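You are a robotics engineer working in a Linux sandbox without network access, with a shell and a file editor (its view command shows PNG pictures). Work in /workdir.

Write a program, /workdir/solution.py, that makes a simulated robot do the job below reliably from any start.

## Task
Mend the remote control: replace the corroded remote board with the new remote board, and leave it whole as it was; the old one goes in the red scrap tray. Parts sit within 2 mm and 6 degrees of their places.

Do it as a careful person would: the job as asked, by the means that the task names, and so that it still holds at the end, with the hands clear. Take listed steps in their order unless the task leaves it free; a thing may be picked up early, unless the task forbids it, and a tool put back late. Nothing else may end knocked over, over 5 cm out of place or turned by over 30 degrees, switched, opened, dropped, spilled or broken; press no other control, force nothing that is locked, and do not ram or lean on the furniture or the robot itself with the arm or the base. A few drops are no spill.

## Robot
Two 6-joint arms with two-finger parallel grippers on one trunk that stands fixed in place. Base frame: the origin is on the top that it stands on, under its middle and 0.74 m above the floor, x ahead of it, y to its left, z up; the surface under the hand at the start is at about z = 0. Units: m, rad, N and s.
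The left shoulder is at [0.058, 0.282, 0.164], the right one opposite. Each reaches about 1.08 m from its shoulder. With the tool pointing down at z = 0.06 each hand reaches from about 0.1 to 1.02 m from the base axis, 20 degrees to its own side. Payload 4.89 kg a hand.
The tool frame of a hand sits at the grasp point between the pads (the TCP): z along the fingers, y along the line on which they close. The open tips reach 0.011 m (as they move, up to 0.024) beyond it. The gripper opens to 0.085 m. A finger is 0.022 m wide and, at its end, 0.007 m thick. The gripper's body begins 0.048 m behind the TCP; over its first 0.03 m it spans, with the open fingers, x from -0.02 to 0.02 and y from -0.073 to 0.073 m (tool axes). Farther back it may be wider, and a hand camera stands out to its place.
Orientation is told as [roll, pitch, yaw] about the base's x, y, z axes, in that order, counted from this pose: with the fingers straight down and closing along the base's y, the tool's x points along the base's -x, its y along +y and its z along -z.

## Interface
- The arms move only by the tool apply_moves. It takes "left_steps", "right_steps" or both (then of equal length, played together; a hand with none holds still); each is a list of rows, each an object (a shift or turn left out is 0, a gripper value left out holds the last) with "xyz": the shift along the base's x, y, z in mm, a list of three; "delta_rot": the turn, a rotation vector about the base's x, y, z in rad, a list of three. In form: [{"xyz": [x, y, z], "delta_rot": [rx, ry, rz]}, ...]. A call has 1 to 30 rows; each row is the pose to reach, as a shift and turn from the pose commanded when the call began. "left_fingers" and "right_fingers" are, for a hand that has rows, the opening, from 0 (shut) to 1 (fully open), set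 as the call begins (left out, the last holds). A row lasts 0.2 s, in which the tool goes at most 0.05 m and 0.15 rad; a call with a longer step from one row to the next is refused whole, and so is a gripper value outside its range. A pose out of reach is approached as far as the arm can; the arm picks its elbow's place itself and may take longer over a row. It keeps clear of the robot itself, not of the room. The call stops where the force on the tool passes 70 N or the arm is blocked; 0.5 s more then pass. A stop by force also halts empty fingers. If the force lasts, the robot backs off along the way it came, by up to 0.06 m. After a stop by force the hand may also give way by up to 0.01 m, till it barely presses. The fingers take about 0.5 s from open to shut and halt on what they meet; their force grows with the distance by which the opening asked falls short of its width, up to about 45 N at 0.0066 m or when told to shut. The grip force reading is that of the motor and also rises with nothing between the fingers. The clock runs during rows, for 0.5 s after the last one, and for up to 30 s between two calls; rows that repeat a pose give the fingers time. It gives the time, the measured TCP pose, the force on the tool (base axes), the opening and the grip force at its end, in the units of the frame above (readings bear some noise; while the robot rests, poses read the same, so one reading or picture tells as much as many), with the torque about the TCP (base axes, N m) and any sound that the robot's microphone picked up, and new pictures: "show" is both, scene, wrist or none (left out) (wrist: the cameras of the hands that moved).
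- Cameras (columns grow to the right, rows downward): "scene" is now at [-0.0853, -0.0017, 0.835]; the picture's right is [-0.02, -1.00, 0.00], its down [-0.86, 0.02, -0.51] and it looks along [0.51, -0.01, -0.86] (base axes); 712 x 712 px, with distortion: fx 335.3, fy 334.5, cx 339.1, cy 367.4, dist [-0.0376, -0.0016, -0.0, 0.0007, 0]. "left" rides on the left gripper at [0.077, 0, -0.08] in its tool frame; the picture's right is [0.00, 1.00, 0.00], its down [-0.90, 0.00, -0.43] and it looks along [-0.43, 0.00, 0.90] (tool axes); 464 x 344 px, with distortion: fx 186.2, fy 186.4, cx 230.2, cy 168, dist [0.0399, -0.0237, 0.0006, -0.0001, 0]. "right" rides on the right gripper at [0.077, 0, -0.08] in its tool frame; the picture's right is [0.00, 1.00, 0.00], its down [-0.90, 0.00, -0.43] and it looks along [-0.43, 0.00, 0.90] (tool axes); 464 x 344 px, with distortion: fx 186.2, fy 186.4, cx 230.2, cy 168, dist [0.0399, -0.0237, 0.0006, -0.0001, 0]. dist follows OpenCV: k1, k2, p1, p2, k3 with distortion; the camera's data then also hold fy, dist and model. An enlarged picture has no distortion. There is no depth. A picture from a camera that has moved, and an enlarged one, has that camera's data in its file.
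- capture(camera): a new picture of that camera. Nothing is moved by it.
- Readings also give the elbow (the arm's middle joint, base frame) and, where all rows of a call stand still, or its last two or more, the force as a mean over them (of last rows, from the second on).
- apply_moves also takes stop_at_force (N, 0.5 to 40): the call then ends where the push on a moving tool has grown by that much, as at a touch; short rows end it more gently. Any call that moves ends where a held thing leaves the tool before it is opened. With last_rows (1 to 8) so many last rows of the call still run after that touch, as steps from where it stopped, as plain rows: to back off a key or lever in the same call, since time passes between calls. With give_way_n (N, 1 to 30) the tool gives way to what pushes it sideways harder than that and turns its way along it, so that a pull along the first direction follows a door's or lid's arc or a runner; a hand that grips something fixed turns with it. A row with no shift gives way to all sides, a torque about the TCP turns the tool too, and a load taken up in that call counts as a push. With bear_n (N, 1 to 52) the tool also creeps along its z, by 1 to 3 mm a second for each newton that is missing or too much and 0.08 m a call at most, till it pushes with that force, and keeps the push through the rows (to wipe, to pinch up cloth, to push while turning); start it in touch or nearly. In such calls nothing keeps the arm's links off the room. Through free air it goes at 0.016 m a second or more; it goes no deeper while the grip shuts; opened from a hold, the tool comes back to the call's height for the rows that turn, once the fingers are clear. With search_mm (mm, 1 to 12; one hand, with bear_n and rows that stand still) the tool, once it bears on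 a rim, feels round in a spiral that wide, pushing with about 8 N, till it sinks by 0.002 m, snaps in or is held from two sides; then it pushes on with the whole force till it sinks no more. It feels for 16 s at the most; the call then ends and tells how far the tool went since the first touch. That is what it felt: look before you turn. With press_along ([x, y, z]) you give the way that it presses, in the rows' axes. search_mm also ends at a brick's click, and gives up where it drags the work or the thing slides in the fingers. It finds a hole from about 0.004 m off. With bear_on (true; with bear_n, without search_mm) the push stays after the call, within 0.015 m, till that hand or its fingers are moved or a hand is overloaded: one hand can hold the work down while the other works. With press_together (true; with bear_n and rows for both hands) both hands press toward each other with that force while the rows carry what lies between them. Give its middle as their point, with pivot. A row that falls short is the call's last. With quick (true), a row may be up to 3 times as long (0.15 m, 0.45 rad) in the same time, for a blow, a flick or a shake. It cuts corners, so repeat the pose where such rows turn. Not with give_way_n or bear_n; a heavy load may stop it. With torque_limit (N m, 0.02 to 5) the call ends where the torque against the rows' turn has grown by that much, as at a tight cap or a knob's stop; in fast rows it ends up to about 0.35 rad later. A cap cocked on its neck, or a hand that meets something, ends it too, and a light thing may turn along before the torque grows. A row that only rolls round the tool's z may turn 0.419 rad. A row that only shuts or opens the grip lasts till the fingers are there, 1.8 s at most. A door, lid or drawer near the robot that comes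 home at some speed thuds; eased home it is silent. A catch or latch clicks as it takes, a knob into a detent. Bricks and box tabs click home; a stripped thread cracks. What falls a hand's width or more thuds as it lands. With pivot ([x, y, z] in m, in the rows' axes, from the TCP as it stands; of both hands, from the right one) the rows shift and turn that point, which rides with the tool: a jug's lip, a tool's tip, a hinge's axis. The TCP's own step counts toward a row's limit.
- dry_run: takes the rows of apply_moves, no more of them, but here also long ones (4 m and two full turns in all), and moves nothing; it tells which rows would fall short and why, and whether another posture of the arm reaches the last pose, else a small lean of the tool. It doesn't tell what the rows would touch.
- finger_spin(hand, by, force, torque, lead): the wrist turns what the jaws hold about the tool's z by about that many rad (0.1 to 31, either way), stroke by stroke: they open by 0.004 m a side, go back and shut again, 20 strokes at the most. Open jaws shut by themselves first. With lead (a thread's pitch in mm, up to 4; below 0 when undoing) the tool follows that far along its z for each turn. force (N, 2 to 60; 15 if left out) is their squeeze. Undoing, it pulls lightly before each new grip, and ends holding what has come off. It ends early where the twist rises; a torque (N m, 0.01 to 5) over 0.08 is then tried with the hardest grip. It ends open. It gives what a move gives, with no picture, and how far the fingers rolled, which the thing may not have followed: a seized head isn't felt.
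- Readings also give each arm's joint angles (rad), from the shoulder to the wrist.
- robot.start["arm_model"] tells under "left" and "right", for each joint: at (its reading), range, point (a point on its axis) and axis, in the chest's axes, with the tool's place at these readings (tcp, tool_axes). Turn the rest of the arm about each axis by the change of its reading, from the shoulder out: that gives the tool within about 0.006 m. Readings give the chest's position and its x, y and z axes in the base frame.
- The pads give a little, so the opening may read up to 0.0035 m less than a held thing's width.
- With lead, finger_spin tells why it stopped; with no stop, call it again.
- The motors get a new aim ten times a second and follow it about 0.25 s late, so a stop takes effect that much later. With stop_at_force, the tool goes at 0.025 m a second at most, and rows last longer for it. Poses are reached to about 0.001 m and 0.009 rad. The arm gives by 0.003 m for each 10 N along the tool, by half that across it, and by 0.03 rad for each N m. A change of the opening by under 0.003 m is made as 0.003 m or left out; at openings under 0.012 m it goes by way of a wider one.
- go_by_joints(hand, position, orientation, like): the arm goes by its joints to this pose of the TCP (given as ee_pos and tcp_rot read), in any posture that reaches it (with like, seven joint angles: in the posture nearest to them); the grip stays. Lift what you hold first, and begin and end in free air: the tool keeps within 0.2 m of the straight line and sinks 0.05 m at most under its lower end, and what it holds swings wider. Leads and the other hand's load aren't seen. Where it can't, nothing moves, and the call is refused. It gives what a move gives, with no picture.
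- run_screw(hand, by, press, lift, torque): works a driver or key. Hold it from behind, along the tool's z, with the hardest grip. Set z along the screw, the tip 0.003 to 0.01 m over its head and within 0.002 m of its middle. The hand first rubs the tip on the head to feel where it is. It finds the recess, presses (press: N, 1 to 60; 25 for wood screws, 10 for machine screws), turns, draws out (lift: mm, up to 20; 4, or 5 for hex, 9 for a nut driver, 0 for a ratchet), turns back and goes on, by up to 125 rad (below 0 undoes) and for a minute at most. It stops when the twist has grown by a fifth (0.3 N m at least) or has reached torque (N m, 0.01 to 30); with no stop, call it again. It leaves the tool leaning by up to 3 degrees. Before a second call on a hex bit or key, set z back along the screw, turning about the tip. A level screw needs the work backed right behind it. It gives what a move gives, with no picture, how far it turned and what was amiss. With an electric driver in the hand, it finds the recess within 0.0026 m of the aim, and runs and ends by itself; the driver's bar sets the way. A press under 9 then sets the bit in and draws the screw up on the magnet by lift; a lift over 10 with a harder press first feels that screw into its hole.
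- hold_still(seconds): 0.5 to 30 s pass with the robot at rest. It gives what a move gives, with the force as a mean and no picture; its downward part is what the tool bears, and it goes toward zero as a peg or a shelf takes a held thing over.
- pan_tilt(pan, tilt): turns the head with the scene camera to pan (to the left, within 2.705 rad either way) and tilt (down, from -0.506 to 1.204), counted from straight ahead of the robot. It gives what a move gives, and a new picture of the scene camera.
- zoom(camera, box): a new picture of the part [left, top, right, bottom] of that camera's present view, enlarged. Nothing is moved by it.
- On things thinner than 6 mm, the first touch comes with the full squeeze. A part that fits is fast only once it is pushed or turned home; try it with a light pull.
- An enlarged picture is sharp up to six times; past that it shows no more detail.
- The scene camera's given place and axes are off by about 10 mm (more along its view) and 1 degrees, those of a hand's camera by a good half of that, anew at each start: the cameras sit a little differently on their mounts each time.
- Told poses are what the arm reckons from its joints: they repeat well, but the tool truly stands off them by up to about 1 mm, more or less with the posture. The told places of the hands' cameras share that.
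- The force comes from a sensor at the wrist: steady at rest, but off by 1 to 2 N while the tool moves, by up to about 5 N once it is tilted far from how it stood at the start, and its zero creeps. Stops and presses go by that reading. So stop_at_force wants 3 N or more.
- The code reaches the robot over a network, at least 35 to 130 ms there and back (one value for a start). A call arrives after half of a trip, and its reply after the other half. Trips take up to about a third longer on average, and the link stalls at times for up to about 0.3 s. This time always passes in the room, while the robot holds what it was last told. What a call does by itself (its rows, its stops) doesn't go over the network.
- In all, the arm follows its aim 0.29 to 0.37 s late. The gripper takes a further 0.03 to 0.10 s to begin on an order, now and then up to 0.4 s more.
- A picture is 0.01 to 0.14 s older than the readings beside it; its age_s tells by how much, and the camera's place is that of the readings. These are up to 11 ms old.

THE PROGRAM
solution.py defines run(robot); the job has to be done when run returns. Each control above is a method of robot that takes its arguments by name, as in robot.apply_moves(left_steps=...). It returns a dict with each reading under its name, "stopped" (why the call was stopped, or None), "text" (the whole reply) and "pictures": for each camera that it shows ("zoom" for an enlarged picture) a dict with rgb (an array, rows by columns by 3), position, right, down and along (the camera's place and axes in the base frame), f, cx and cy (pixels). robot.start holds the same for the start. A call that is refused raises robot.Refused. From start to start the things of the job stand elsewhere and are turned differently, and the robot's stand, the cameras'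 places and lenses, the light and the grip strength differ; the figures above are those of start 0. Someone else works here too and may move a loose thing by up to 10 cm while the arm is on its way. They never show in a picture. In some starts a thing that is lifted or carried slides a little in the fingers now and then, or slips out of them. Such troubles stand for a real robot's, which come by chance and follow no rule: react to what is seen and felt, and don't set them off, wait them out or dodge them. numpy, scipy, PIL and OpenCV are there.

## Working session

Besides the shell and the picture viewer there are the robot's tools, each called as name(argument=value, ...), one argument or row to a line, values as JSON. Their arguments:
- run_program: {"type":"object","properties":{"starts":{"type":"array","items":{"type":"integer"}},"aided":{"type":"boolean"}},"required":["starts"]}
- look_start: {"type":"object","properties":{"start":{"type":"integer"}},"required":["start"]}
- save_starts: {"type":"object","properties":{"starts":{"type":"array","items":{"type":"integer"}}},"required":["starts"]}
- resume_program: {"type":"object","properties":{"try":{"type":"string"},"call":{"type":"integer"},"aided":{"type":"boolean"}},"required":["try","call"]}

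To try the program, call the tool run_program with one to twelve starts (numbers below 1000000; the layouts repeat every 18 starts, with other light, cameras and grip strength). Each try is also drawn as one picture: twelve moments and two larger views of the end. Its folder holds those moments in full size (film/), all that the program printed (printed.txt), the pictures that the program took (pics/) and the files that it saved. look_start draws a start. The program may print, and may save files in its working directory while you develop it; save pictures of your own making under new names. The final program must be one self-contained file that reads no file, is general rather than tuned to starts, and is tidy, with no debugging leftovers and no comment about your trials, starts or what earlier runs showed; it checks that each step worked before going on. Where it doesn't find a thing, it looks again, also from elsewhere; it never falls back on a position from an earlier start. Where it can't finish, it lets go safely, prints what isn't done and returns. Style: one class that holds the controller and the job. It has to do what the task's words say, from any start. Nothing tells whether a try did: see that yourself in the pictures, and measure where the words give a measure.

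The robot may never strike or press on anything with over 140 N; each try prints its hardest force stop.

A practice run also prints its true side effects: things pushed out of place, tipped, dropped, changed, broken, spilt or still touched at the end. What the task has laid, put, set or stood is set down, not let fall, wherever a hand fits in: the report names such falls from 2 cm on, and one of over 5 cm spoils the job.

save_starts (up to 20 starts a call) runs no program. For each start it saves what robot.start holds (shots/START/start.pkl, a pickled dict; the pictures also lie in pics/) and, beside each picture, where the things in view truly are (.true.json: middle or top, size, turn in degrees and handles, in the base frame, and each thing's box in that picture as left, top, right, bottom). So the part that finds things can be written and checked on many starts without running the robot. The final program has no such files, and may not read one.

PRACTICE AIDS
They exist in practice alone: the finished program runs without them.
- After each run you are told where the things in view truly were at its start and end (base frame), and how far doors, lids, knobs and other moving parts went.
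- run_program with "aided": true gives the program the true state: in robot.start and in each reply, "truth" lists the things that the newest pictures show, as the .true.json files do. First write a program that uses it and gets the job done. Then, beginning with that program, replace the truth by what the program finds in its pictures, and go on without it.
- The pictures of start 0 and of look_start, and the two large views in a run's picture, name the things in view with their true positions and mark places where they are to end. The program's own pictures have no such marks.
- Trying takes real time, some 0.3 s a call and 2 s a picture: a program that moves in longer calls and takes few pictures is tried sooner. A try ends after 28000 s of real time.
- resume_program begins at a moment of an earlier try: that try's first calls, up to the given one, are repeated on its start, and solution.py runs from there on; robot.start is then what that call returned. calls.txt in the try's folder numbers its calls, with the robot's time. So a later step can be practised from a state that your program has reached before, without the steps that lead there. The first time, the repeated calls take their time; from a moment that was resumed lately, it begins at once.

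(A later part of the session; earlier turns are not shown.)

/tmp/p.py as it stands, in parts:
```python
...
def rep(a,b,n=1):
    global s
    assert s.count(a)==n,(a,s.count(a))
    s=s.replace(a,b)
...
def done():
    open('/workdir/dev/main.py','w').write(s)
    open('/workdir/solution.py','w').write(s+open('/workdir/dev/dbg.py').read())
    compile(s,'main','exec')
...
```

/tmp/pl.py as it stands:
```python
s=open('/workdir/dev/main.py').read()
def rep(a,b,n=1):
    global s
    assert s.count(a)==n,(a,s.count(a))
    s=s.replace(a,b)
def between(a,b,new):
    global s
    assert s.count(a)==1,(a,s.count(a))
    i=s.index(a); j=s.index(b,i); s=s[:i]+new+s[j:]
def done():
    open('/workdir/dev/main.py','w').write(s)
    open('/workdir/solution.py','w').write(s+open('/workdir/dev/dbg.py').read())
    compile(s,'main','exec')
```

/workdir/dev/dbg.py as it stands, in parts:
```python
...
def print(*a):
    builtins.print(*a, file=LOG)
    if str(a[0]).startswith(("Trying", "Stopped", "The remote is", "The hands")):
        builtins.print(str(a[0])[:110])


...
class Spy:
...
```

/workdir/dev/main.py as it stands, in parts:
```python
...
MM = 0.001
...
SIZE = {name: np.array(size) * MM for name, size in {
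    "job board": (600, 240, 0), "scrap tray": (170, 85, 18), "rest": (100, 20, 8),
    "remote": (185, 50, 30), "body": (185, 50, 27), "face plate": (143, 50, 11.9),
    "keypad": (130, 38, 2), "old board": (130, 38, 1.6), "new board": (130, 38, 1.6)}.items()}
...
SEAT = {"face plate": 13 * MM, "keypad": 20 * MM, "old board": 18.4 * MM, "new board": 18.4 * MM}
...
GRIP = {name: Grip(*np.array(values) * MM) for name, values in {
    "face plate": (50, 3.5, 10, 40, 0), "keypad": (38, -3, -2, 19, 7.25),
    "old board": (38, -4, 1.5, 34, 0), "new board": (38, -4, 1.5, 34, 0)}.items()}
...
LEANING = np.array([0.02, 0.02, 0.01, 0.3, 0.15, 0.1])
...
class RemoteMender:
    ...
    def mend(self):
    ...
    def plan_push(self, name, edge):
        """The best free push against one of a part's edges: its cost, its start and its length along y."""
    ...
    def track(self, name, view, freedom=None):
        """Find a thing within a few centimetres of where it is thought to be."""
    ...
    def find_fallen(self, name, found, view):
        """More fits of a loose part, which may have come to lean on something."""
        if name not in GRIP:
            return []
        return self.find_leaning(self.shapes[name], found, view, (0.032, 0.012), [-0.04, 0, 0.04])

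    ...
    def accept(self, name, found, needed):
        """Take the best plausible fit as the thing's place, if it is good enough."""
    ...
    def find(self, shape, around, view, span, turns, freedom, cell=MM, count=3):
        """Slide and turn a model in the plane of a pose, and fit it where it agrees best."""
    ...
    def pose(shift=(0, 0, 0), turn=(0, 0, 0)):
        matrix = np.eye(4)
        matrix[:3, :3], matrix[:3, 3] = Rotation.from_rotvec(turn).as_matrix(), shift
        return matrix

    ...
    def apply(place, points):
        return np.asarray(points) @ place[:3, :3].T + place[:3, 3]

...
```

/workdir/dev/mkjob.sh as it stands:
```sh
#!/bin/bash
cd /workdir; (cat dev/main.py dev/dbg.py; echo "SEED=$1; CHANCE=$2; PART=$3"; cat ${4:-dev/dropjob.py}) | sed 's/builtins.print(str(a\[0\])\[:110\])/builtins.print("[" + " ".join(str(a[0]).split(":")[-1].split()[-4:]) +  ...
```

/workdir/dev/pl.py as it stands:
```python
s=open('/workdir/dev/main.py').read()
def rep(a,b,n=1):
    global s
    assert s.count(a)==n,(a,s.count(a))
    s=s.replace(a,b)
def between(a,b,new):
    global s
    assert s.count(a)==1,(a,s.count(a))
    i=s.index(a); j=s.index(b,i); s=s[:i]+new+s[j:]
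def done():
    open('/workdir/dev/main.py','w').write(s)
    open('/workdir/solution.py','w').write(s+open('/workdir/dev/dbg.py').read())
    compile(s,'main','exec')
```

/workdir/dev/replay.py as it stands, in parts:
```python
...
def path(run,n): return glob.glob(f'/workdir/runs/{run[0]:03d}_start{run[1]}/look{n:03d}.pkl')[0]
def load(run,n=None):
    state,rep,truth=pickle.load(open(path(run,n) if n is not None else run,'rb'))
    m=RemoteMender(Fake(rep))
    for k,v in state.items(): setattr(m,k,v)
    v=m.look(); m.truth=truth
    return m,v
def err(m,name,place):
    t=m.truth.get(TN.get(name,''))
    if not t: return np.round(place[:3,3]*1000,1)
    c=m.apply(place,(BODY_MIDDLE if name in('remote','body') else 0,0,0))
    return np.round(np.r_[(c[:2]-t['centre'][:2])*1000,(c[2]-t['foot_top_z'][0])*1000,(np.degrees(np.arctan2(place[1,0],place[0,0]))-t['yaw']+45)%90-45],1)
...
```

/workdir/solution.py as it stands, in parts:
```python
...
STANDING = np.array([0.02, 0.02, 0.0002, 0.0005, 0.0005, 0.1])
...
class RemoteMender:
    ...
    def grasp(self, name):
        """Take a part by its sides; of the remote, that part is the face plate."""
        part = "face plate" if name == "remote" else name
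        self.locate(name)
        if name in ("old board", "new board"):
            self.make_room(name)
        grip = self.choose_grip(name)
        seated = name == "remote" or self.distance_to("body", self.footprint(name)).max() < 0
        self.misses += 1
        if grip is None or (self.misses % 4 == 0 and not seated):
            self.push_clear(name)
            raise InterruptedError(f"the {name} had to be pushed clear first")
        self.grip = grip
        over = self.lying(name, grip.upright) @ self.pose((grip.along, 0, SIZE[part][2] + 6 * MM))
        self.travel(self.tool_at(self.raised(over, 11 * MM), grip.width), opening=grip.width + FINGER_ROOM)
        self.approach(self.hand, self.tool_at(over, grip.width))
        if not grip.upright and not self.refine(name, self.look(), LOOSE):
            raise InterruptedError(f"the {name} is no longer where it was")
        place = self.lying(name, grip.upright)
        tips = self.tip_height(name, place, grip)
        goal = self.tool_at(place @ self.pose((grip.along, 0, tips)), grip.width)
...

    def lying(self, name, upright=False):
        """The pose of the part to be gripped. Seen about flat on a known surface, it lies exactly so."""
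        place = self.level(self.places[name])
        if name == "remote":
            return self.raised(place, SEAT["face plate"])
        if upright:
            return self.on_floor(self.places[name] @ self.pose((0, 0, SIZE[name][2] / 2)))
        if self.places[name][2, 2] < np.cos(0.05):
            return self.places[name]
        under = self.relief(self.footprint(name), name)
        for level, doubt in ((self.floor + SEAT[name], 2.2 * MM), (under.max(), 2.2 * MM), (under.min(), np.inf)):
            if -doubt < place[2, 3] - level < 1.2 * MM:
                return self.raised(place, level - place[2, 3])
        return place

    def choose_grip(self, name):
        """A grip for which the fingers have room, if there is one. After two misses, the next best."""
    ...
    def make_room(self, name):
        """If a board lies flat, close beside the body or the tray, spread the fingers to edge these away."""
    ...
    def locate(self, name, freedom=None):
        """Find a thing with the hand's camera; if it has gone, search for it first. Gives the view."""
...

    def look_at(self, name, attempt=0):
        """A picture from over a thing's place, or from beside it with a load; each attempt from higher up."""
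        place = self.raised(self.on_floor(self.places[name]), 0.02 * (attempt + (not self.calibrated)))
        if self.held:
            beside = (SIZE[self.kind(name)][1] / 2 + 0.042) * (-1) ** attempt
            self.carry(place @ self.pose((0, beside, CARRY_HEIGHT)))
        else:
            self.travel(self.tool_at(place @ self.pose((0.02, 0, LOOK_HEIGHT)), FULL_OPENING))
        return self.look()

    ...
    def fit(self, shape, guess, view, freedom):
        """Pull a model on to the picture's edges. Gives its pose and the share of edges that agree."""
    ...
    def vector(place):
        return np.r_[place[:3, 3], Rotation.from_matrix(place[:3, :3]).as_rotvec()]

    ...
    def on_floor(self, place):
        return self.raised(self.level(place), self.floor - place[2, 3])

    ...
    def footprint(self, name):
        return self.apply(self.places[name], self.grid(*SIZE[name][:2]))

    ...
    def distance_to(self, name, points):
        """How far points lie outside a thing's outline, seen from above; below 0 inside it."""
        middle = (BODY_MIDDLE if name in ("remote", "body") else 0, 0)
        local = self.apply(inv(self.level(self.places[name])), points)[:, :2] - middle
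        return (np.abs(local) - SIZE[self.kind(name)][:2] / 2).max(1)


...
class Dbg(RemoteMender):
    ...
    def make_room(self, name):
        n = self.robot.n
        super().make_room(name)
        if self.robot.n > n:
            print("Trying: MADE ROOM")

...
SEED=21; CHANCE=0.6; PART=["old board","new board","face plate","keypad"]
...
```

View /workdir/pics/s.png

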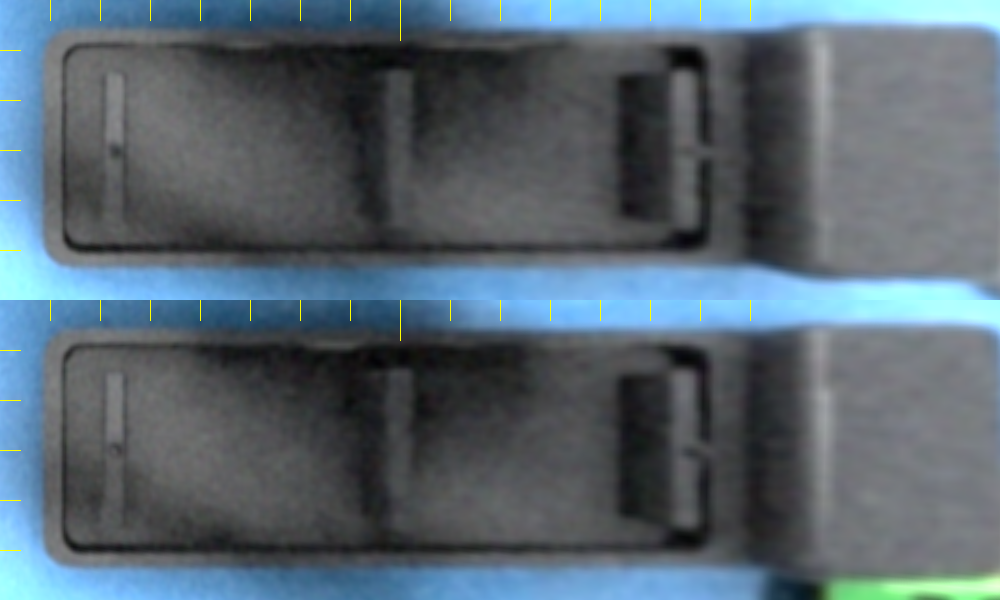

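```bash
cd /workdir; cp dev/main.py dev/main_v5.py; cat dev/pl.py - > /tmp/p.py <<'EOF'
rep('''BATTERY_END = 92 * MM
''','''BATTERY_END = 92 * MM
RIB_PITCH = 57.5 * MM
''')
rep('''                front = local[:, 0] < SIZE["face plate"][0] / 2
                local[front, 2] = np.where(outside < -9.5 * MM, SEAT["new board"], SEAT["face plate"])[front]
''','''                front = local[:, 0] < SIZE["face plate"][0] / 2
                ribs = (outside < -9.5 * MM) & ((local[:, 0] + 5 * MM) % RIB_PITCH < 10 * MM)
                local[front, 2] = np.where(ribs, SEAT["new board"], SEAT["face plate"])[front]
''')
rep('''        pushes = sorted((self.plan_push(name, edge) for edge in range(4)), key=lambda push: push[0])
        pushes = [push for push in pushes if push[0] < 2] or pushes[:1]
        _, start, far = pushes[self.misses // 3 % len(pushes)]
''','''        pushes = sorted((min((self.plan_push(name, edge, aside * MM) for aside in (0, -22, 22)), key=COST)
                         for edge in range(4)), key=COST)
        pushes = [push for push in pushes if COST(push) < 2] or pushes[:1]
        _, start, far = pushes[self.misses // 3 % len(pushes)]
''')
rep('''    def plan_push(self, name, edge):
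        """The best free push against one of a part's edges: its cost, its start and its length along y."""''',
'''    def plan_push(self, name, edge, aside):
        """The best free push on an edge, so far aside of its middle: its cost, its start and its length along y."""''')
rep('''self.pose((0, -(width, length)[edge % 2] / 2, height))''','''self.pose((aside, -(width, length)[edge % 2] / 2, height))''')
rep('''min(options, key=lambda option: option[0])''','''min(options, key=COST)''')
rep('''return cost + 4 * useless + 2 * (not reached), start, far''','''return cost + 4 * useless + 2 * (not reached) + 10 * abs(aside), start, far''')
rep('''from types import SimpleNamespace''','''from operator import itemgetter
from types import SimpleNamespace''')
rep('''SAME_HEADING = np.array([0.005, 0.005, 0.0002, 0.0005, 0.0005, 0.002])
''','''SAME_HEADING = np.array([0.005, 0.005, 0.0002, 0.0005, 0.0005, 0.002])
# A fit is a pose and its quality. A fair fit may lack one end, for want of contrast.
GOOD_FIT, FAIR_FIT, WEAK_FIT = 0.8, 0.53, 0.45
COST, QUALITY = itemgetter(0), itemgetter(1)
''')
rep('needed = 0.45 if near is None and name in self.places else 0.55','needed = WEAK_FIT if near is None and name in self.places else FAIR_FIT')
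rep('if max(quality for _, quality in found) > 0.8:','if max(map(QUALITY, found)) > GOOD_FIT:')
rep('self.find_fallen(name, found, view), 0.6)','self.find_fallen(name, found, view), FAIR_FIT)')
rep('''        guess, quality = max(found, key=lambda hit: hit[1])
        if quality > 0.8:
            return []
        tips = [(roll, 0) for roll in (0.2, -0.2, 0.5, -0.5)] + [(0, pitch) for pitch in (0.1, -0.1, 0.25, -0.25)]
        return [(place, quality - 0.04) for tip in tips for place, quality in self.find(
            shape, guess @ self.pose(turn=(*tip, 0)), view, span, turns, LEANING, count=2)]
''','''        guess, quality = max(found, key=QUALITY)
        if quality > GOOD_FIT:
            return []
        tips = np.array([(0.2, 0, 0), (0.5, 0, 0), (0, 0.1, 0), (0, 0.25, 0), (0, 0.4, 0)])
        return [(place, quality - 0.04) for tip in (*tips, *-tips) for place, quality in self.find(
            shape, guess @ self.pose(turn=tip), view, span, turns, LEANING, count=2)]
''')
rep('self.accept(name, found, 0.45)','self.accept(name, found, WEAK_FIT)')
rep('''                             key=lambda hit: hit[1], default=(None, 0))''','''                             key=QUALITY, default=(None, 0))''')
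rep('''for guess in guesses), key=lambda hit: -hit[1])''','''for guess in guesses), key=QUALITY, reverse=True)''')
rep('if quality > 0.55 and between_fingers','if quality > FAIR_FIT and between_fingers')
rep('if hanging > max(0.8, standing + 0.1):','if hanging > max(GOOD_FIT, standing + 0.1):')
done()
EOF
python3 /tmp/p.py; awk 'length>120{print FILENAME": "FNR": "length}' dev/main.py; cat > /tmp/a.py <<'EOF'
import sys; sys.path.insert(0,'/workdir/dev')
from replay import *
m,v=load((61,33),355)
m.in_reach=lambda t:True
m.track('new board',v)
b=m.places['body']
for e in range(4):
    for a in (0,-22,22):
        c,s,f=m.plan_push('new board',e,a*MM); print(e,a,round(c,2),np.round(m.apply(inv(b),s[:3,3])*1000,1),f)
for run,n,name in (((61,31),154,'keypad'),((61,31),157,'keypad'),((61,27),211,'old board'),((61,27),214,'old board')):
    m,v=load(run,n); print(m.track(name,v),err(m,name,m.places[name]))
EOF
python3 /tmp/a.py; ls dev; cat dev/mkdrop.sh
```

```text
0 0 5.0 [ -0.5 -61.9   0.1] 0.0
0 -22 5.22 [-22.5 -61.8   0.1] 0.0
0 22 5.22 [ 21.5 -62.    0.1] 0.0
1 0 4.11 [ 75.5 -34.3  27. ] 0.07
1 -22 4.33 [ 75.5 -53.8   0.1] 0.07
1 22 4.33 [ 75.5 -14.8  27. ] 0.07
2 0 4.04 [-0.5 -6.2 18.4] 0.03
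2 -22 0.26 [21.5 -6.3 13. ] 0.03
2 22 0.26 [-22.5  -6.1  13. ] 0.03
3 0 5.0 [-76.5 -33.8  13. ] 0.0
3 -22 5.22 [-76.5 -14.3  13.1] 0.0
3 22 5.22 [-76.5 -53.3   0.1] 0.0
True [-1.4  0.8 26.6 -0.3]
False [ 1.5 -0.4  7.1 -2.9]
True [-26.8  15.2   8.2  -0.3]
True [-1.8  0.5 11.8  0. ]
base.py
dbg.py
dropjob.py
drops.py
droptest.py
e1.py
e2.py
e3.py
e4.py
e5.py
e6.py
e7.py
ev.py
f.sh
g1.py
g2.py
g3.py
g4.py
g5.py
g6.py
g7.py
geo.pkl
geo.py
geo2.pkl
geo2.py
geo3.py
io_.py
lg.sh
main.py
main_v1.py
main_v2.py
main_v3.py
main_v4.py
main_v5.py
mk.py
mkdrop.sh
mkjob.sh
pl.py
rect.py
rel.py
replay.py
sheet.py
show.py
slides.py
st.py
stress.py
t1.py
t2.py
t3.py
t4.py
t5.py
t_scene.py
vis.py
#!/bin/bash
cd /workdir; (cat dev/main.py dev/dbg.py; echo "SEED=$1; PART=$2"; cat dev/droptest.py) | sed 's/builtins.print(str(a\[0\])\[:110\])/builtins.print("[" + " ".join(str(a[0]).split(":")[-1].split()[-4:]) + "]", end=" ")/' > solution.py
```

```bash
cd /workdir; cat > dev/mkres.sh <<'EOF'
#!/bin/bash
# mkres.sh RUN START CALL STEP
cd /workdir; f=/workdir/runs/$(printf %03d $1)_start$2/look$(printf %03d $3).pkl
(cat dev/main.py dev/dbg.py; cat <<EOT

class Res(Dbg):
    going = False
    def persist(self, what, step):
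        self.going = self.going or what.startswith("$4")
        if self.going:
            super().persist(what, step)

def run(robot):
    import pickle
    m = Res(Spy(robot))
    for k, v in pickle.load(open("$f", "rb"))[0].items():
        setattr(m, k, v)
    m.grip = GRIP["new board"]
    m.mend()
EOT
) > solution.py
EOF
chmod +x dev/mkres.sh; dev/mkres.sh 61 33 331 "fit the new"
```

```text
(no output)
```

resume_program(
  try="061_start33",
  call=331,
  aided=true,
)

```text
start 33: the program ran to its end; ended at 803 s after 209 calls; force stops 0; side effects: none; picture: runs/062_start33/film.png
truly, at the start (base frame, m): remote body middle [0.324, 0.004, 0.02], turned -123.0 degrees; new remote board middle [0.405, -0.195, 0.016], turned -95.0 degrees; rubber keypad middle [0.334, 0.02, 0.032], turned -123.0 degrees; face plate middle [0.334, 0.02, 0.026], turned -123.0 degrees; red scrap tray top [0.376, 0.229, 0.011], turned 85.0 degrees; remote control leaflet middle [0.617, 0.009, 0.133], turned -93.0 degrees; scrap tray middle [0.376, 0.229, 0.016], turned -95.0 degrees; job board middle [0.348, 0.02, 0.008], turned -95.0 degrees
truly, at the end (base frame, m): remote body middle [0.333, -0.005, 0.02], turned -130.0 degrees; rubber keypad middle [0.346, 0.011, 0.032], turned -130.0 degrees; face plate middle [0.346, 0.01, 0.026], turned -130.0 degrees; corroded remote board middle [0.377, 0.228, 0.012], turned -5.0 degrees; red scrap tray top [0.376, 0.229, 0.011], turned 85.0 degrees; blue t-shirt middle [0.504, 0.651, 0.046], its own corners (two of the hem, then the upper outer ends) [[0.461, 0.553, 0.002], [0.48, 0.585, 0.001], [0.544, 0.555, 0.03], [0.529, 0.555, 0.004]], the middle of its top edge [0.525, 0.71, 0.079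], 13% lying open; scrap tray middle [0.376, 0.229, 0.016], turned -95.0 degrees
Trying again to fit the new board: the new board had to be pushed clear first.
Trying again to fit the new board: the new board had to be pushed clear first.
Trying: MADE ROOM
Trying again to fit the new board: the new board slipped out of the fingers.
The remote is mended, and the old board is in the scrap tray.
```

```bash
cd /workdir; dev/mkres.sh 61 31 154 "take the keypad"
```

```text
(no output)
```

resume_program(
  try="061_start31",
  call=154,
  aided=true,
)

```text
start 31: the program ran to its end; ended at 542 s after 199 calls; force stops 0; side effects: none; picture: runs/063_start31/film.png
truly, at the start (base frame, m): remote body middle [0.264, 0.095, 0.02], turned -46.0 degrees; new remote board middle [0.317, -0.149, 0.016], turned -92.0 degrees; rubber keypad middle [0.25, 0.109, 0.032], turned -46.0 degrees; face plate middle [0.25, 0.109, 0.026], turned -46.0 degrees; red scrap tray top [0.265, 0.273, 0.011], turned 88.0 degrees; remote control leaflet middle [0.506, 0.125, 0.133], turned -91.0 degrees; scrap tray middle [0.265, 0.273, 0.016], turned -92.0 degrees; blue t-shirt middle [0.404, 0.701, 0.046], its own corners (two of the hem, then the upper outer ends) [[0.361, 0.603, 0.002], [0.38, 0.635, 0.001], [0.444, 0.605, 0.03], [0.429, 0.605, 0.004]], the middle of its top edge [0.425, 0.76, 0.079], 13% lying open
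truly, at the end (base frame, m): remote body middle [0.263, 0.094, 0.02], turned -45.0 degrees; rubber keypad middle [0.249, 0.109, 0.032], turned -46.0 degrees; face plate middle [0.249, 0.109, 0.026], turned -46.0 degrees; corroded remote board middle [0.27, 0.273, 0.012], turned -2.0 degrees; red scrap tray top [0.265, 0.273, 0.011], turned 88.0 degrees; remote control leaflet middle [0.506, 0.125, 0.133], turned -91.0 degrees; scrap tray middle [0.265, 0.273, 0.016], turned -92.0 degrees
The remote is mended, and the old board is in the scrap tray.
```

```bash
cd /workdir; dev/mkres.sh 61 27 207 "put the old"
```

```text
(no output)
```

resume_program(
  try="061_start27",
  call=207,
  aided=true,
)

```text
start 27: the program ran to its end; ended at 593 s after 165 calls; force stops 0; side effects: none; picture: runs/064_start27/film.png
truly, at the start (base frame, m): remote body middle [0.305, 0.049, 0.02], turned -116.0 degrees; new remote board middle [0.423, -0.212, 0.016], turned -90.0 degrees; rubber keypad middle [0.314, 0.067, 0.032], turned -116.0 degrees; face plate middle [0.314, 0.067, 0.026], turned -116.0 degrees; red scrap tray top [0.356, 0.208, 0.011], turned 90.0 degrees; remote control leaflet middle [0.619, 0.057, 0.133], turned -89.0 degrees; job board middle [0.347, -0.002, 0.008], turned -90.0 degrees; blue t-shirt middle [0.504, 0.651, 0.046], its own corners (two of the hem, then the upper outer ends) [[0.461, 0.553, 0.002], [0.48, 0.585, 0.001], [0.544, 0.555, 0.03], [0.529, 0.555, 0.004]], the middle of its top edge [0.525, 0.71, 0.079], 13% lying open
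truly, at the end (base frame, m): remote body middle [0.305, 0.05, 0.02], turned -116.0 degrees; rubber keypad middle [0.313, 0.068, 0.032], turned -116.0 degrees; face plate middle [0.313, 0.068, 0.026], turned -116.0 degrees; corroded remote board middle [0.356, 0.208, 0.012], turned 0.0 degrees; red scrap tray top [0.356, 0.208, 0.011], turned 90.0 degrees; blue t-shirt middle [0.504, 0.651, 0.046], its own corners (two of the hem, then the upper outer ends) [[0.461, 0.553, 0.002], [0.48, 0.585, 0.001], [0.544, 0.555, 0.03], [0.529, 0.555, 0.004]], the middle of its top edge [0.525, 0.71, 0.079], 13% lying open; scrap tray middle [0.356, 0.208, 0.016], turned -90.0 degrees
The remote is mended, and the old board is in the scrap tray.
```

```bash
cd /workdir; cp dev/main.py dev/main_v6.py; cp dev/main.py solution.py
```

```text
(no output)
```

run_program(
  starts=[72,73,74,75,76,77,78,79,80,81,82,83],
)

```text
start 72: the program ran to its end; ended at 487 s after 306 calls; force stops 0; side effects: none; picture: runs/065_start72/film.png
truly, at the start (base frame, m): remote body middle [0.224, 0.053, 0.02], turned -93.0 degrees; new remote board middle [0.362, -0.109, 0.016], turned -91.0 degrees; rubber keypad middle [0.225, 0.073, 0.032], turned -93.0 degrees; face plate middle [0.225, 0.073, 0.026], turned -93.0 degrees; red scrap tray top [0.335, 0.116, 0.011], turned -8.0 degrees; remote control leaflet middle [0.573, 0.038, 0.133], turned -91.0 degrees; blue t-shirt middle [0.454, 0.701, 0.046], its own corners (two of the hem, then the upper outer ends) [[0.411, 0.603, 0.002], [0.43, 0.635, 0.001], [0.494, 0.605, 0.03], [0.479, 0.605, 0.004]], the middle of its top edge [0.475, 0.76, 0.079], 13% lying open; scrap tray middle [0.335, 0.116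, 0.016], turned 172.0 degrees
truly, at the end (base frame, m): remote body middle [0.226, 0.052, 0.02], turned -93.0 degrees; new remote board middle [0.227, 0.071, 0.026], turned -93.0 degrees; rubber keypad middle [0.227, 0.071, 0.032], turned -93.0 degrees; face plate middle [0.227, 0.072, 0.026], turned -93.0 degrees; corroded remote board middle [0.335, 0.116, 0.012], turned -97.0 degrees; red scrap tray top [0.335, 0.116, 0.011], turned -8.0 degrees; blue t-shirt middle [0.454, 0.701, 0.046], its own corners (two of the hem, then the upper outer ends) [[0.411, 0.603, 0.002], [0.43, 0.635, 0.001], [0.494, 0.605, 0.03], [0.479, 0.605, 0.004]], the middle of its top edge [0.475, 0.76, 0.079], 13% lying open
The remote is mended, and the old board is in the scrap tray.

start 73: the program ran to its end; ended at 529 s after 313 calls; force stops 0; side effects: none; picture: runs/065_start73/film.png
truly, at the start (base frame, m): remote body middle [0.338, 0.059, 0.02], turned -130.0 degrees; new remote board middle [0.386, -0.205, 0.016], turned -98.0 degrees; rubber keypad middle [0.351, 0.074, 0.032], turned -130.0 degrees; face plate middle [0.351, 0.074, 0.026], turned -130.0 degrees; red scrap tray top [0.381, 0.22, 0.011], turned 82.0 degrees; remote control leaflet middle [0.625, 0.015, 0.133], turned -90.0 degrees; scrap tray middle [0.381, 0.22, 0.016], turned -98.0 degrees; job board middle [0.341, 0.014, 0.008], turned -98.0 degrees
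truly, at the end (base frame, m): remote body middle [0.34, 0.058, 0.02], turned -131.0 degrees; new remote board middle [0.353, 0.073, 0.026], turned -131.0 degrees; rubber keypad middle [0.353, 0.072, 0.032], turned -131.0 degrees; face plate middle [0.353, 0.073, 0.026], turned -130.0 degrees; corroded remote board middle [0.381, 0.22, 0.012], turned -8.0 degrees; red scrap tray top [0.381, 0.22, 0.011], turned 82.0 degrees; blue t-shirt middle [0.504, 0.651, 0.046], its own corners (two of the hem, then the upper outer ends) [[0.461, 0.553, 0.002], [0.48, 0.585, 0.001], [0.544, 0.555, 0.03], [0.529, 0.555, 0.004]], the middle of its top edge [0.525, 0.71, 0.079], 13% lying open; scrap tray middle [0.381, 0.22, 0.016], turned -98.0 degrees
The remote is mended, and the old board is in the scrap tray.

start 74: the program ran to its end; ended at 542 s after 332 calls; force stops 0; side effects: none; picture: runs/065_start74/film.png
truly, at the start (base frame, m): remote body middle [0.237, 0.111, 0.02], turned -45.0 degrees; new remote board middle [0.338, -0.135, 0.016], turned -87.0 degrees; rubber keypad middle [0.223, 0.126, 0.032], turned -45.0 degrees; face plate middle [0.223, 0.126, 0.026], turned -45.0 degrees; red scrap tray top [0.252, 0.281, 0.011], turned 93.0 degrees; remote control leaflet middle [0.516, 0.052, 0.133], turned -88.0 degrees; blue t-shirt middle [0.404, 0.701, 0.046], its own corners (two of the hem, then the upper outer ends) [[0.361, 0.603, 0.002], [0.38, 0.635, 0.001], [0.444, 0.605, 0.03], [0.429, 0.605, 0.004]], the middle of its top edge [0.425, 0.76, 0.079], 13% lying open; job board middle [0.253, 0.071, 0.008], turned -87.0 degrees; scrap tray middle [0.252, 0.281, 0.016], turned -87.0 degrees
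truly, at the end (base frame, m): remote body middle [0.237, 0.111, 0.02], turned -45.0 degrees; new remote board middle [0.223, 0.125, 0.026], turned -45.0 degrees; rubber keypad middle [0.222, 0.125, 0.032], turned -45.0 degrees; face plate middle [0.222, 0.125, 0.026], turned -45.0 degrees; corroded remote board middle [0.258, 0.282, 0.012], turned 3.0 degrees; red scrap tray top [0.252, 0.281, 0.011], turned 93.0 degrees; blue t-shirt middle [0.404, 0.701, 0.046], its own corners (two of the hem, then the upper outer ends) [[0.361, 0.603, 0.002], [0.38, 0.635, 0.001], [0.444, 0.605, 0.03], [0.429, 0.605, 0.004]], the middle of its top edge [0.425, 0.76, 0.079], 13% lying open; scrap tray middle [0.252, 0.281, 0.016], turned -87.0 degrees; remote control leaflet middle [0.516, 0.052, 0.133], turned -88.0 degrees
Trying again to snap the face plate on: the face plate slipped out of the fingers.
The remote is mended, and the old board is in the scrap tray.

start 75: the program ran to its end; ended at 478 s after 299 calls; force stops 0; side effects: none; picture: runs/065_start75/film.png
truly, at the start (base frame, m): remote body middle [0.297, -0.048, 0.02], turned -70.0 degrees; new remote board middle [0.428, -0.211, 0.016], turned -88.0 degrees; rubber keypad middle [0.29, -0.03, 0.032], turned -70.0 degrees; face plate middle [0.29, -0.03, 0.026], turned -70.0 degrees; red scrap tray top [0.345, 0.206, 0.011], turned 92.0 degrees; remote control leaflet middle [0.608, 0.041, 0.133], turned -91.0 degrees; scrap tray middle [0.345, 0.206, 0.016], turned -88.0 degrees; job board middle [0.344, -0.005, 0.008], turned -88.0 degrees
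truly, at the end (base frame, m): remote body middle [0.298, -0.049, 0.02], turned -70.0 degrees; new remote board middle [0.291, -0.03, 0.026], turned -71.0 degrees; rubber keypad middle [0.291, -0.03, 0.032], turned -70.0 degrees; face plate middle [0.291, -0.03, 0.026], turned -70.0 degrees; corroded remote board middle [0.345, 0.206, 0.012], turned 3.0 degrees; red scrap tray top [0.345, 0.206, 0.011], turned 92.0 degrees; blue t-shirt middle [0.503, 0.652, 0.046], its own corners (two of the hem, then the upper outer ends) [[0.461, 0.553, 0.002], [0.479, 0.585, 0.001], [0.543, 0.555, 0.03], [0.529, 0.555, 0.004]], the middle of its top edge [0.525, 0.71, 0.079], 13% lying open; scrap tray middle [0.345, 0.206, 0.016], turned -88.0 degrees
The remote is mended, and the old board is in the scrap tray.

start 76: the program ran to its end; ended at 489 s after 320 calls; force stops 0; side effects: none; picture: runs/065_start76/film.png
truly, at the start (base frame, m): remote body middle [0.238, 0.082, 0.02], turned -91.0 degrees; new remote board middle [0.378, -0.075, 0.016], turned -87.0 degrees; rubber keypad middle [0.238, 0.102, 0.032], turned -91.0 degrees; face plate middle [0.238, 0.102, 0.026], turned -91.0 degrees; red scrap tray top [0.291, 0.341, 0.011], turned 93.0 degrees; remote control leaflet middle [0.573, 0.079, 0.133], turned -91.0 degrees; job board middle [0.292, 0.13, 0.008], turned -87.0 degrees; blue t-shirt middle [0.454, 0.751, 0.046], its own corners (two of the hem, then the upper outer ends) [[0.411, 0.653, 0.002], [0.43, 0.685, 0.001], [0.494, 0.655, 0.03], [0.479, 0.655, 0.004]], the middle of its top edge [0.475, 0.81, 0.079], 13% lying open; scrap tray middle [0.291, 0.341, 0.016], turned -87.0 degrees
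truly, at the end (base frame, m): remote body middle [0.238, 0.082, 0.02], turned -91.0 degrees; new remote board middle [0.238, 0.102, 0.026], turned -91.0 degrees; rubber keypad middle [0.238, 0.101, 0.032], turned -91.0 degrees; face plate middle [0.238, 0.102, 0.026], turned -91.0 degrees; corroded remote board middle [0.297, 0.341, 0.012], turned 3.0 degrees; red scrap tray top [0.291, 0.341, 0.011], turned 93.0 degrees; scrap tray middle [0.291, 0.341, 0.016], turned -87.0 degrees; remote control leaflet middle [0.573, 0.079, 0.133], turned -91.0 degrees; blue t-shirt middle [0.454, 0.751, 0.046], its own corners (two of the hem, then the upper outer ends) [[0.411, 0.653, 0.002], [0.43, 0.685, 0.001], [0.494, 0.655, 0.03], [0.479, 0.655, 0.004]], the middle of its top edge [0.475, 0.81, 0.079], 13% lying open
The remote is mended, and the old board is in the scrap tray.

start 77: the program ran to its end; ended at 503 s after 303 calls; force stops 0; side effects: none; picture: runs/065_start77/film.png
truly, at the start (base frame, m): remote body middle [0.317, 0.098, 0.02], turned -82.0 degrees; new remote board middle [0.383, -0.136, 0.016], turned -89.0 degrees; rubber keypad middle [0.314, 0.118, 0.032], turned -82.0 degrees; face plate middle [0.314, 0.118, 0.026], turned -82.0 degrees; red scrap tray top [0.308, 0.282, 0.011], turned 91.0 degrees; remote control leaflet middle [0.548, 0.092, 0.133], turned -91.0 degrees; blue t-shirt middle [0.454, 0.701, 0.046], its own corners (two of the hem, then the upper outer ends) [[0.411, 0.603, 0.002], [0.43, 0.635, 0.001], [0.494, 0.605, 0.03], [0.479, 0.605, 0.004]], the middle of its top edge [0.475, 0.76, 0.079], 13% lying open; scrap tray middle [0.308, 0.282, 0.016], turned -89.0 degrees
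truly, at the end (base frame, m): remote body middle [0.318, 0.098, 0.02], turned -82.0 degrees; new remote board middle [0.315, 0.118, 0.026], turned -82.0 degrees; rubber keypad middle [0.315, 0.118, 0.032], turned -82.0 degrees; face plate middle [0.315, 0.118, 0.026], turned -82.0 degrees; corroded remote board middle [0.308, 0.282, 0.012], turned 1.0 degrees; red scrap tray top [0.308, 0.282, 0.011], turned 91.0 degrees; scrap tray middle [0.308, 0.282, 0.016], turned -89.0 degrees; blue t-shirt middle [0.454, 0.701, 0.046], its own corners (two of the hem, then the upper outer ends) [[0.411, 0.603, 0.002], [0.43, 0.635, 0.001], [0.494, 0.605, 0.03], [0.479, 0.605, 0.004]], the middle of its top edge [0.475, 0.76, 0.079], 13% lying open; remote control leaflet middle [0.548, 0.092, 0.133], turned -91.0 degrees
The remote is mended, and the old board is in the scrap tray.

start 78: the program ran to its end; ended at 546 s after 325 calls; force stops 0; side effects: none; picture: runs/065_start78/film.png
truly, at the start (base frame, m): remote body middle [0.332, -0.004, 0.02], turned -103.0 degrees; new remote board middle [0.406, -0.196, 0.016], turned -90.0 degrees; rubber keypad middle [0.337, 0.016, 0.032], turned -103.0 degrees; face plate middle [0.337, 0.016, 0.026], turned -103.0 degrees; red scrap tray top [0.342, 0.224, 0.011], turned 90.0 degrees; remote control leaflet middle [0.598, 0.077, 0.133], turned -85.0 degrees; scrap tray middle [0.342, 0.224, 0.016], turned -90.0 degrees; job board middle [0.332, 0.014, 0.008], turned -90.0 degrees; blue t-shirt middle [0.504, 0.651, 0.046], its own corners (two of the hem, then the upper outer ends) [[0.461, 0.553, 0.002], [0.48, 0.585, 0.001], [0.544, 0.555, 0.03], [0.529, 0.555, 0.004]], the middle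 of its top edge [0.525, 0.71, 0.079], 13% lying open
truly, at the end (base frame, m): remote body middle [0.333, -0.004, 0.02], turned -103.0 degrees; new remote board middle [0.337, 0.015, 0.026], turned -103.0 degrees; rubber keypad middle [0.337, 0.015, 0.032], turned -103.0 degrees; face plate middle [0.337, 0.015, 0.026], turned -102.0 degrees; corroded remote board middle [0.342, 0.224, 0.012], turned 0.0 degrees; red scrap tray top [0.342, 0.224, 0.011], turned 90.0 degrees; blue t-shirt middle [0.504, 0.651, 0.046], its own corners (two of the hem, then the upper outer ends) [[0.461, 0.553, 0.002], [0.48, 0.585, 0.001], [0.544, 0.555, 0.03], [0.529, 0.555, 0.004]], the middle of its top edge [0.525, 0.71, 0.079], 13% lying open; scrap tray middle [0.342, 0.224, 0.016], turned -90.0 degrees; remote control leaflet middle [0.598, 0.077, 0.133], turned -85.0 degrees
Trying again to put the old board in the scrap tray: the old board slipped out of the fingers.
The remote is mended, and the old board is in the scrap tray.

start 79: the program ran to its end; ended at 513 s after 316 calls; force stops 0; side effects: none; picture: runs/065_start79/film.png
truly, at the start (base frame, m): remote body middle [0.284, 0.037, 0.02], turned -124.0 degrees; new remote board middle [0.364, -0.142, 0.016], turned -92.0 degrees; rubber keypad middle [0.295, 0.054, 0.032], turned -124.0 degrees; face plate middle [0.295, 0.054, 0.026], turned -124.0 degrees; red scrap tray top [0.31, 0.28, 0.011], turned 88.0 degrees; remote control leaflet middle [0.544, -0.043, 0.133], turned -92.0 degrees; blue t-shirt middle [0.454, 0.701, 0.046], its own corners (two of the hem, then the upper outer ends) [[0.411, 0.603, 0.002], [0.43, 0.635, 0.001], [0.494, 0.605, 0.03], [0.479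, 0.605, 0.004]], the middle of its top edge [0.475, 0.76, 0.079], 13% lying open; scrap tray middle [0.31, 0.28, 0.016], turned -92.0 degrees
truly, at the end (base frame, m): remote body middle [0.283, 0.037, 0.02], turned -124.0 degrees; new remote board middle [0.294, 0.054, 0.026], turned -124.0 degrees; rubber keypad middle [0.295, 0.054, 0.032], turned -124.0 degrees; face plate middle [0.294, 0.054, 0.026], turned -124.0 degrees; corroded remote board middle [0.311, 0.279, 0.012], turned -1.0 degrees; red scrap tray top [0.31, 0.28, 0.011], turned 88.0 degrees; scrap tray middle [0.31, 0.28, 0.016], turned -92.0 degrees; blue t-shirt middle [0.454, 0.701, 0.046], its own corners (two of the hem, then the upper outer ends) [[0.411, 0.603, 0.002], [0.43, 0.635, 0.001], [0.494, 0.605, 0.03], [0.479, 0.605, 0.004]], the middle of its top edge [0.475, 0.76, 0.079], 13% lying open
The remote is mended, and the old board is in the scrap tray.

start 80: the program ran to its end; ended at 488 s after 299 calls; force stops 0; side effects: none; picture: runs/065_start80/film.png
truly, at the start (base frame, m): remote body middle [0.259, -0.012, 0.02], turned -90.0 degrees; new remote board middle [0.396, -0.209, 0.016], turned -94.0 degrees; rubber keypad middle [0.259, 0.008, 0.032], turned -90.0 degrees; face plate middle [0.259, 0.008, 0.026], turned -90.0 degrees; red scrap tray top [0.36, 0.214, 0.011], turned 86.0 degrees; remote control leaflet middle [0.625, -0.076, 0.133], turned -90.0 degrees; scrap tray middle [0.36, 0.214, 0.016], turned -94.0 degrees; job board middle [0.336, 0.006, 0.008], turned -94.0 degrees
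truly, at the end (base frame, m): remote body middle [0.26, -0.012, 0.02], turned -90.0 degrees; new remote board middle [0.26, 0.008, 0.026], turned -89.0 degrees; rubber keypad middle [0.259, 0.008, 0.032], turned -89.0 degrees; face plate middle [0.259, 0.008, 0.026], turned -89.0 degrees; corroded remote board middle [0.36, 0.214, 0.012], turned -4.0 degrees; red scrap tray top [0.36, 0.214, 0.011], turned 86.0 degrees; blue t-shirt middle [0.504, 0.651, 0.046], its own corners (two of the hem, then the upper outer ends) [[0.461, 0.553, 0.002], [0.48, 0.585, 0.001], [0.544, 0.555, 0.03], [0.529, 0.555, 0.004]], the middle of its top edge [0.525, 0.71, 0.079], 13% lying open; scrap tray middle [0.36, 0.214, 0.016], turned -94.0 degrees
The remote is mended, and the old board is in the scrap tray.

start 81: the program ran to its end; ended at 497 s after 304 calls; force stops 0; side effects: none; picture: runs/065_start81/film.png
truly, at the start (base frame, m): remote body middle [0.305, 0.049, 0.02], turned -116.0 degrees; new remote board middle [0.423, -0.212, 0.016], turned -90.0 degrees; rubber keypad middle [0.314, 0.067, 0.032], turned -116.0 degrees; face plate middle [0.314, 0.067, 0.026], turned -116.0 degrees; red scrap tray top [0.356, 0.208, 0.011], turned 90.0 degrees; remote control leaflet middle [0.619, 0.057, 0.133], turned -89.0 degrees; blue t-shirt middle [0.504, 0.651, 0.046], its own corners (two of the hem, then the upper outer ends) [[0.461, 0.553, 0.002], [0.48, 0.585, 0.001], [0.544, 0.555, 0.03], [0.529, 0.555, 0.004]], the middle of its top edge [0.525, 0.71, 0.079], 13% lying open; job board middle [0.347, -0.002, 0.008], turned -90.0 degrees
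truly, at the end (base frame, m): remote body middle [0.306, 0.048, 0.02], turned -116.0 degrees; new remote board middle [0.315, 0.066, 0.026], turned -116.0 degrees; rubber keypad middle [0.314, 0.066, 0.032], turned -116.0 degrees; face plate middle [0.315, 0.066, 0.026], turned -116.0 degrees; corroded remote board middle [0.356, 0.208, 0.012], turned 0.0 degrees; red scrap tray top [0.356, 0.208, 0.011], turned 90.0 degrees; blue t-shirt middle [0.504, 0.651, 0.046], its own corners (two of the hem, then the upper outer ends) [[0.461, 0.553, 0.002], [0.48, 0.585, 0.001], [0.544, 0.555, 0.03], [0.529, 0.555, 0.004]], the middle of its top edge [0.525, 0.71, 0.079], 13% lying open; scrap tray middle [0.356, 0.208, 0.016], turned -90.0 degrees
The remote is mended, and the old board is in the scrap tray.

start 82: the program ran to its end; ended at 503 s after 311 calls; force stops 0; side effects: none; picture: runs/065_start82/film.png
truly, at the start (base frame, m): remote body middle [0.328, 0.01, 0.02], turned -87.0 degrees; new remote board middle [0.427, -0.192, 0.016], turned -91.0 degrees; rubber keypad middle [0.327, 0.03, 0.032], turned -87.0 degrees; face plate middle [0.327, 0.03, 0.026], turned -87.0 degrees; red scrap tray top [0.367, 0.228, 0.011], turned 89.0 degrees; remote control leaflet middle [0.616, -0.061, 0.133], turned -90.0 degrees; scrap tray middle [0.367, 0.228, 0.016], turned -91.0 degrees; job board middle [0.354, 0.019, 0.008], turned -91.0 degrees
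truly, at the end (base frame, m): remote body middle [0.328, 0.01, 0.02], turned -87.0 degrees; new remote board middle [0.326, 0.029, 0.026], turned -87.0 degrees; rubber keypad middle [0.326, 0.03, 0.032], turned -87.0 degrees; face plate middle [0.326, 0.03, 0.026], turned -87.0 degrees; corroded remote board middle [0.367, 0.228, 0.012], turned -1.0 degrees; red scrap tray top [0.367, 0.228, 0.011], turned 89.0 degrees; blue t-shirt middle [0.504, 0.651, 0.046], its own corners (two of the hem, then the upper outer ends) [[0.461, 0.553, 0.002], [0.48, 0.585, 0.001], [0.544, 0.555, 0.03], [0.529, 0.555, 0.004]], the middle of its top edge [0.525, 0.71, 0.079], 13% lying open; scrap tray middle [0.367, 0.228, 0.016], turned -91.0 degrees
The remote is mended, and the old board is in the scrap tray.

start 83: the program ran to its end; ended at 522 s after 326 calls; force stops 0; side effects: none; picture: runs/065_start83/film.png
truly, at the start (base frame, m): remote body middle [0.296, -0.051, 0.02], turned -83.0 degrees; new remote board middle [0.422, -0.211, 0.016], turned -90.0 degrees; rubber keypad middle [0.294, -0.031, 0.032], turned -83.0 degrees; face plate middle [0.294, -0.031, 0.026], turned -83.0 degrees; red scrap tray top [0.356, 0.208, 0.011], turned 90.0 degrees; remote control leaflet middle [0.61, -0.07, 0.133], turned -88.0 degrees; scrap tray middle [0.356, 0.208, 0.016], turned -90.0 degrees; job board middle [0.347, -0.002, 0.008], turned -90.0 degrees
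truly, at the end (base frame, m): remote body middle [0.297, -0.051, 0.02], turned -83.0 degrees; new remote board middle [0.294, -0.032, 0.026], turned -83.0 degrees; rubber keypad middle [0.294, -0.031, 0.032], turned -83.0 degrees; face plate middle [0.294, -0.031, 0.026], turned -83.0 degrees; corroded remote board middle [0.357, 0.208, 0.012], turned 0.0 degrees; red scrap tray top [0.356, 0.208, 0.011], turned 90.0 degrees; blue t-shirt middle [0.503, 0.652, 0.046], its own corners (two of the hem, then the upper outer ends) [[0.461, 0.553, 0.002], [0.479, 0.585, 0.001], [0.543, 0.555, 0.03], [0.529, 0.555, 0.004]], the middle of its top edge [0.525, 0.71, 0.079], 13% lying open; scrap tray middle [0.356, 0.208, 0.016], turned -90.0 degrees
The remote is mended, and the old board is in the scrap tray.
```

View /workdir/runs/065_start74/film.png

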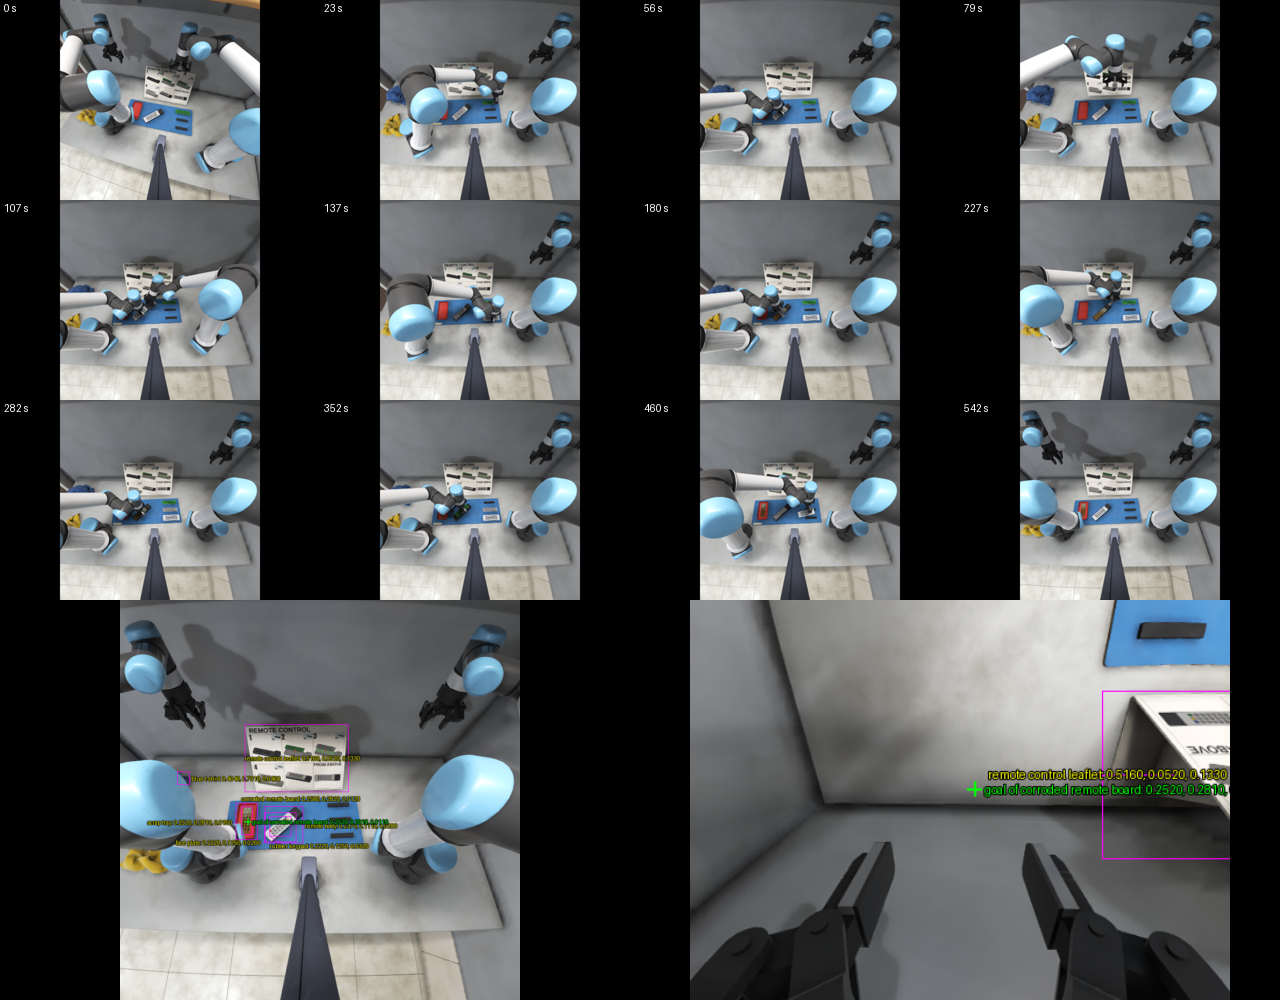

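```bash
cd /workdir; cat dev/pl.py - > /tmp/p.py <<'EOF'
rep('''        part = "face plate" if name == "remote" else name
        self.locate(name)
        if name in ("old board", "new board"):
            self.make_room(name)
        grip = self.choose_grip(name)
        seated = name == "remote" or self.distance_to("body", self.footprint(name)).max() < 0
        self.misses += 1
        if grip is None or (self.misses % 4 == 0 and not seated):
''','''        part = "face plate" if name == "remote" else name
        if name == part and self.seated(name):
            self.locate_with_body(name)
        else:
            self.locate(name)
        if name in ("old board", "new board"):
            self.make_room(name)
        grip = self.choose_grip(name)
        self.misses += 1
        if grip is None or (self.misses % 4 == 0 and not self.seated(name)):
''')
rep('''    def lying(self, name, upright=False):''','''    def seated(self, name):
        return name == "remote" or self.distance_to("body", self.footprint(name)).max() < 0

    def lying(self, name, upright=False):''')
rep('''    def look_at(self, name, attempt=0):''','''    def locate_with_body(self, name):
        """Find a part that lay in the body; if it has been moved, the body may have gone along with all in it."""
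        others = ["body"] + [part for part in GRIP if part != name and self.seated(part)]
        before, body = self.on_floor(self.places[name]), self.places["body"]
        view = self.locate(name)
        guess = self.on_floor(self.places[name]) @ inv(before) @ body
        place, quality = self.fit(self.shapes["body"], guess, view, STANDING)
        if quality > GOOD_FIT and np.abs(self.vector(inv(body) @ place) / (0.005, 0.005, 1, 1, 1, 0.05)).max() > 1:
            self.places.update({other: place @ inv(body) @ self.places[other] for other in others})

    def look_at(self, name, attempt=0):''')
done()
EOF
python3 /tmp/p.py
cat > dev/shift.py <<'EOF'


class Shifter(Dbg):
    def shake(self, names):
        names = [n for n in names if n in self.places]
        if not names or self.rng.random() > CHANCE:
            return
        a, r, t = self.rng.uniform(0, 2 * np.pi), self.rng.uniform(0.03, 0.1), self.rng.uniform(-0.4, 0.4)
        c = self.places[names[0]][:3, 3] * (1, 1, 0)
        move = self.pose(c + (r * np.cos(a), r * np.sin(a), 0), (0, 0, t)) @ self.pose(-c)
        for n in names:
            self.places[n] = move @ self.places[n]
        builtins.print(f"<{names[0]} {r * 100:.0f}cm #{self.robot.n}>", end=" ")
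        print("SHIFT", names, round(r, 3), round(t, 2))

    def stack(self):
        return ["body"] + [p for p in GRIP if p != self.held and self.seated(p)]

    def persist(self, what, step):
        if what.startswith("calib"):
            self.shake(["new board"]); self.shake(["remote"])
        elif what.startswith("take the face"):
            self.shake(["remote"])
        elif what.startswith("take the key"):
            self.shake(self.stack())
        elif what.startswith("put the old"):
            self.shake(self.stack()); self.shake(["scrap tray"])
        elif what.startswith("fit the new"):
            self.shake(["new board"])
        elif what.startswith("fit the key"):
            self.shake(["keypad"])
        elif what.startswith("snap"):
            self.shake(["face plate"])
        super().persist(what, step)

    def sight(self, name, past):
        if self.rng.random() < 0.6:
            self.shake(self.stack() if name == "body" else [name])
        super().sight(name, past)


def run(robot):
    m = Shifter(Spy(robot))
    m.rng = np.random.default_rng(int(robot.start["pictures"]["scene"]["rgb"].sum()) % 100000 + SEED)
    m.mend()
EOF
dev/mkjob.sh 1 0.7 '[]' dev/shift.py; tail -5 solution.py
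```

```text
def run(robot):
    m = Shifter(Spy(robot))
    m.rng = np.random.default_rng(int(robot.start["pictures"]["scene"]["rgb"].sum()) % 100000 + SEED)
    m.mend()
```

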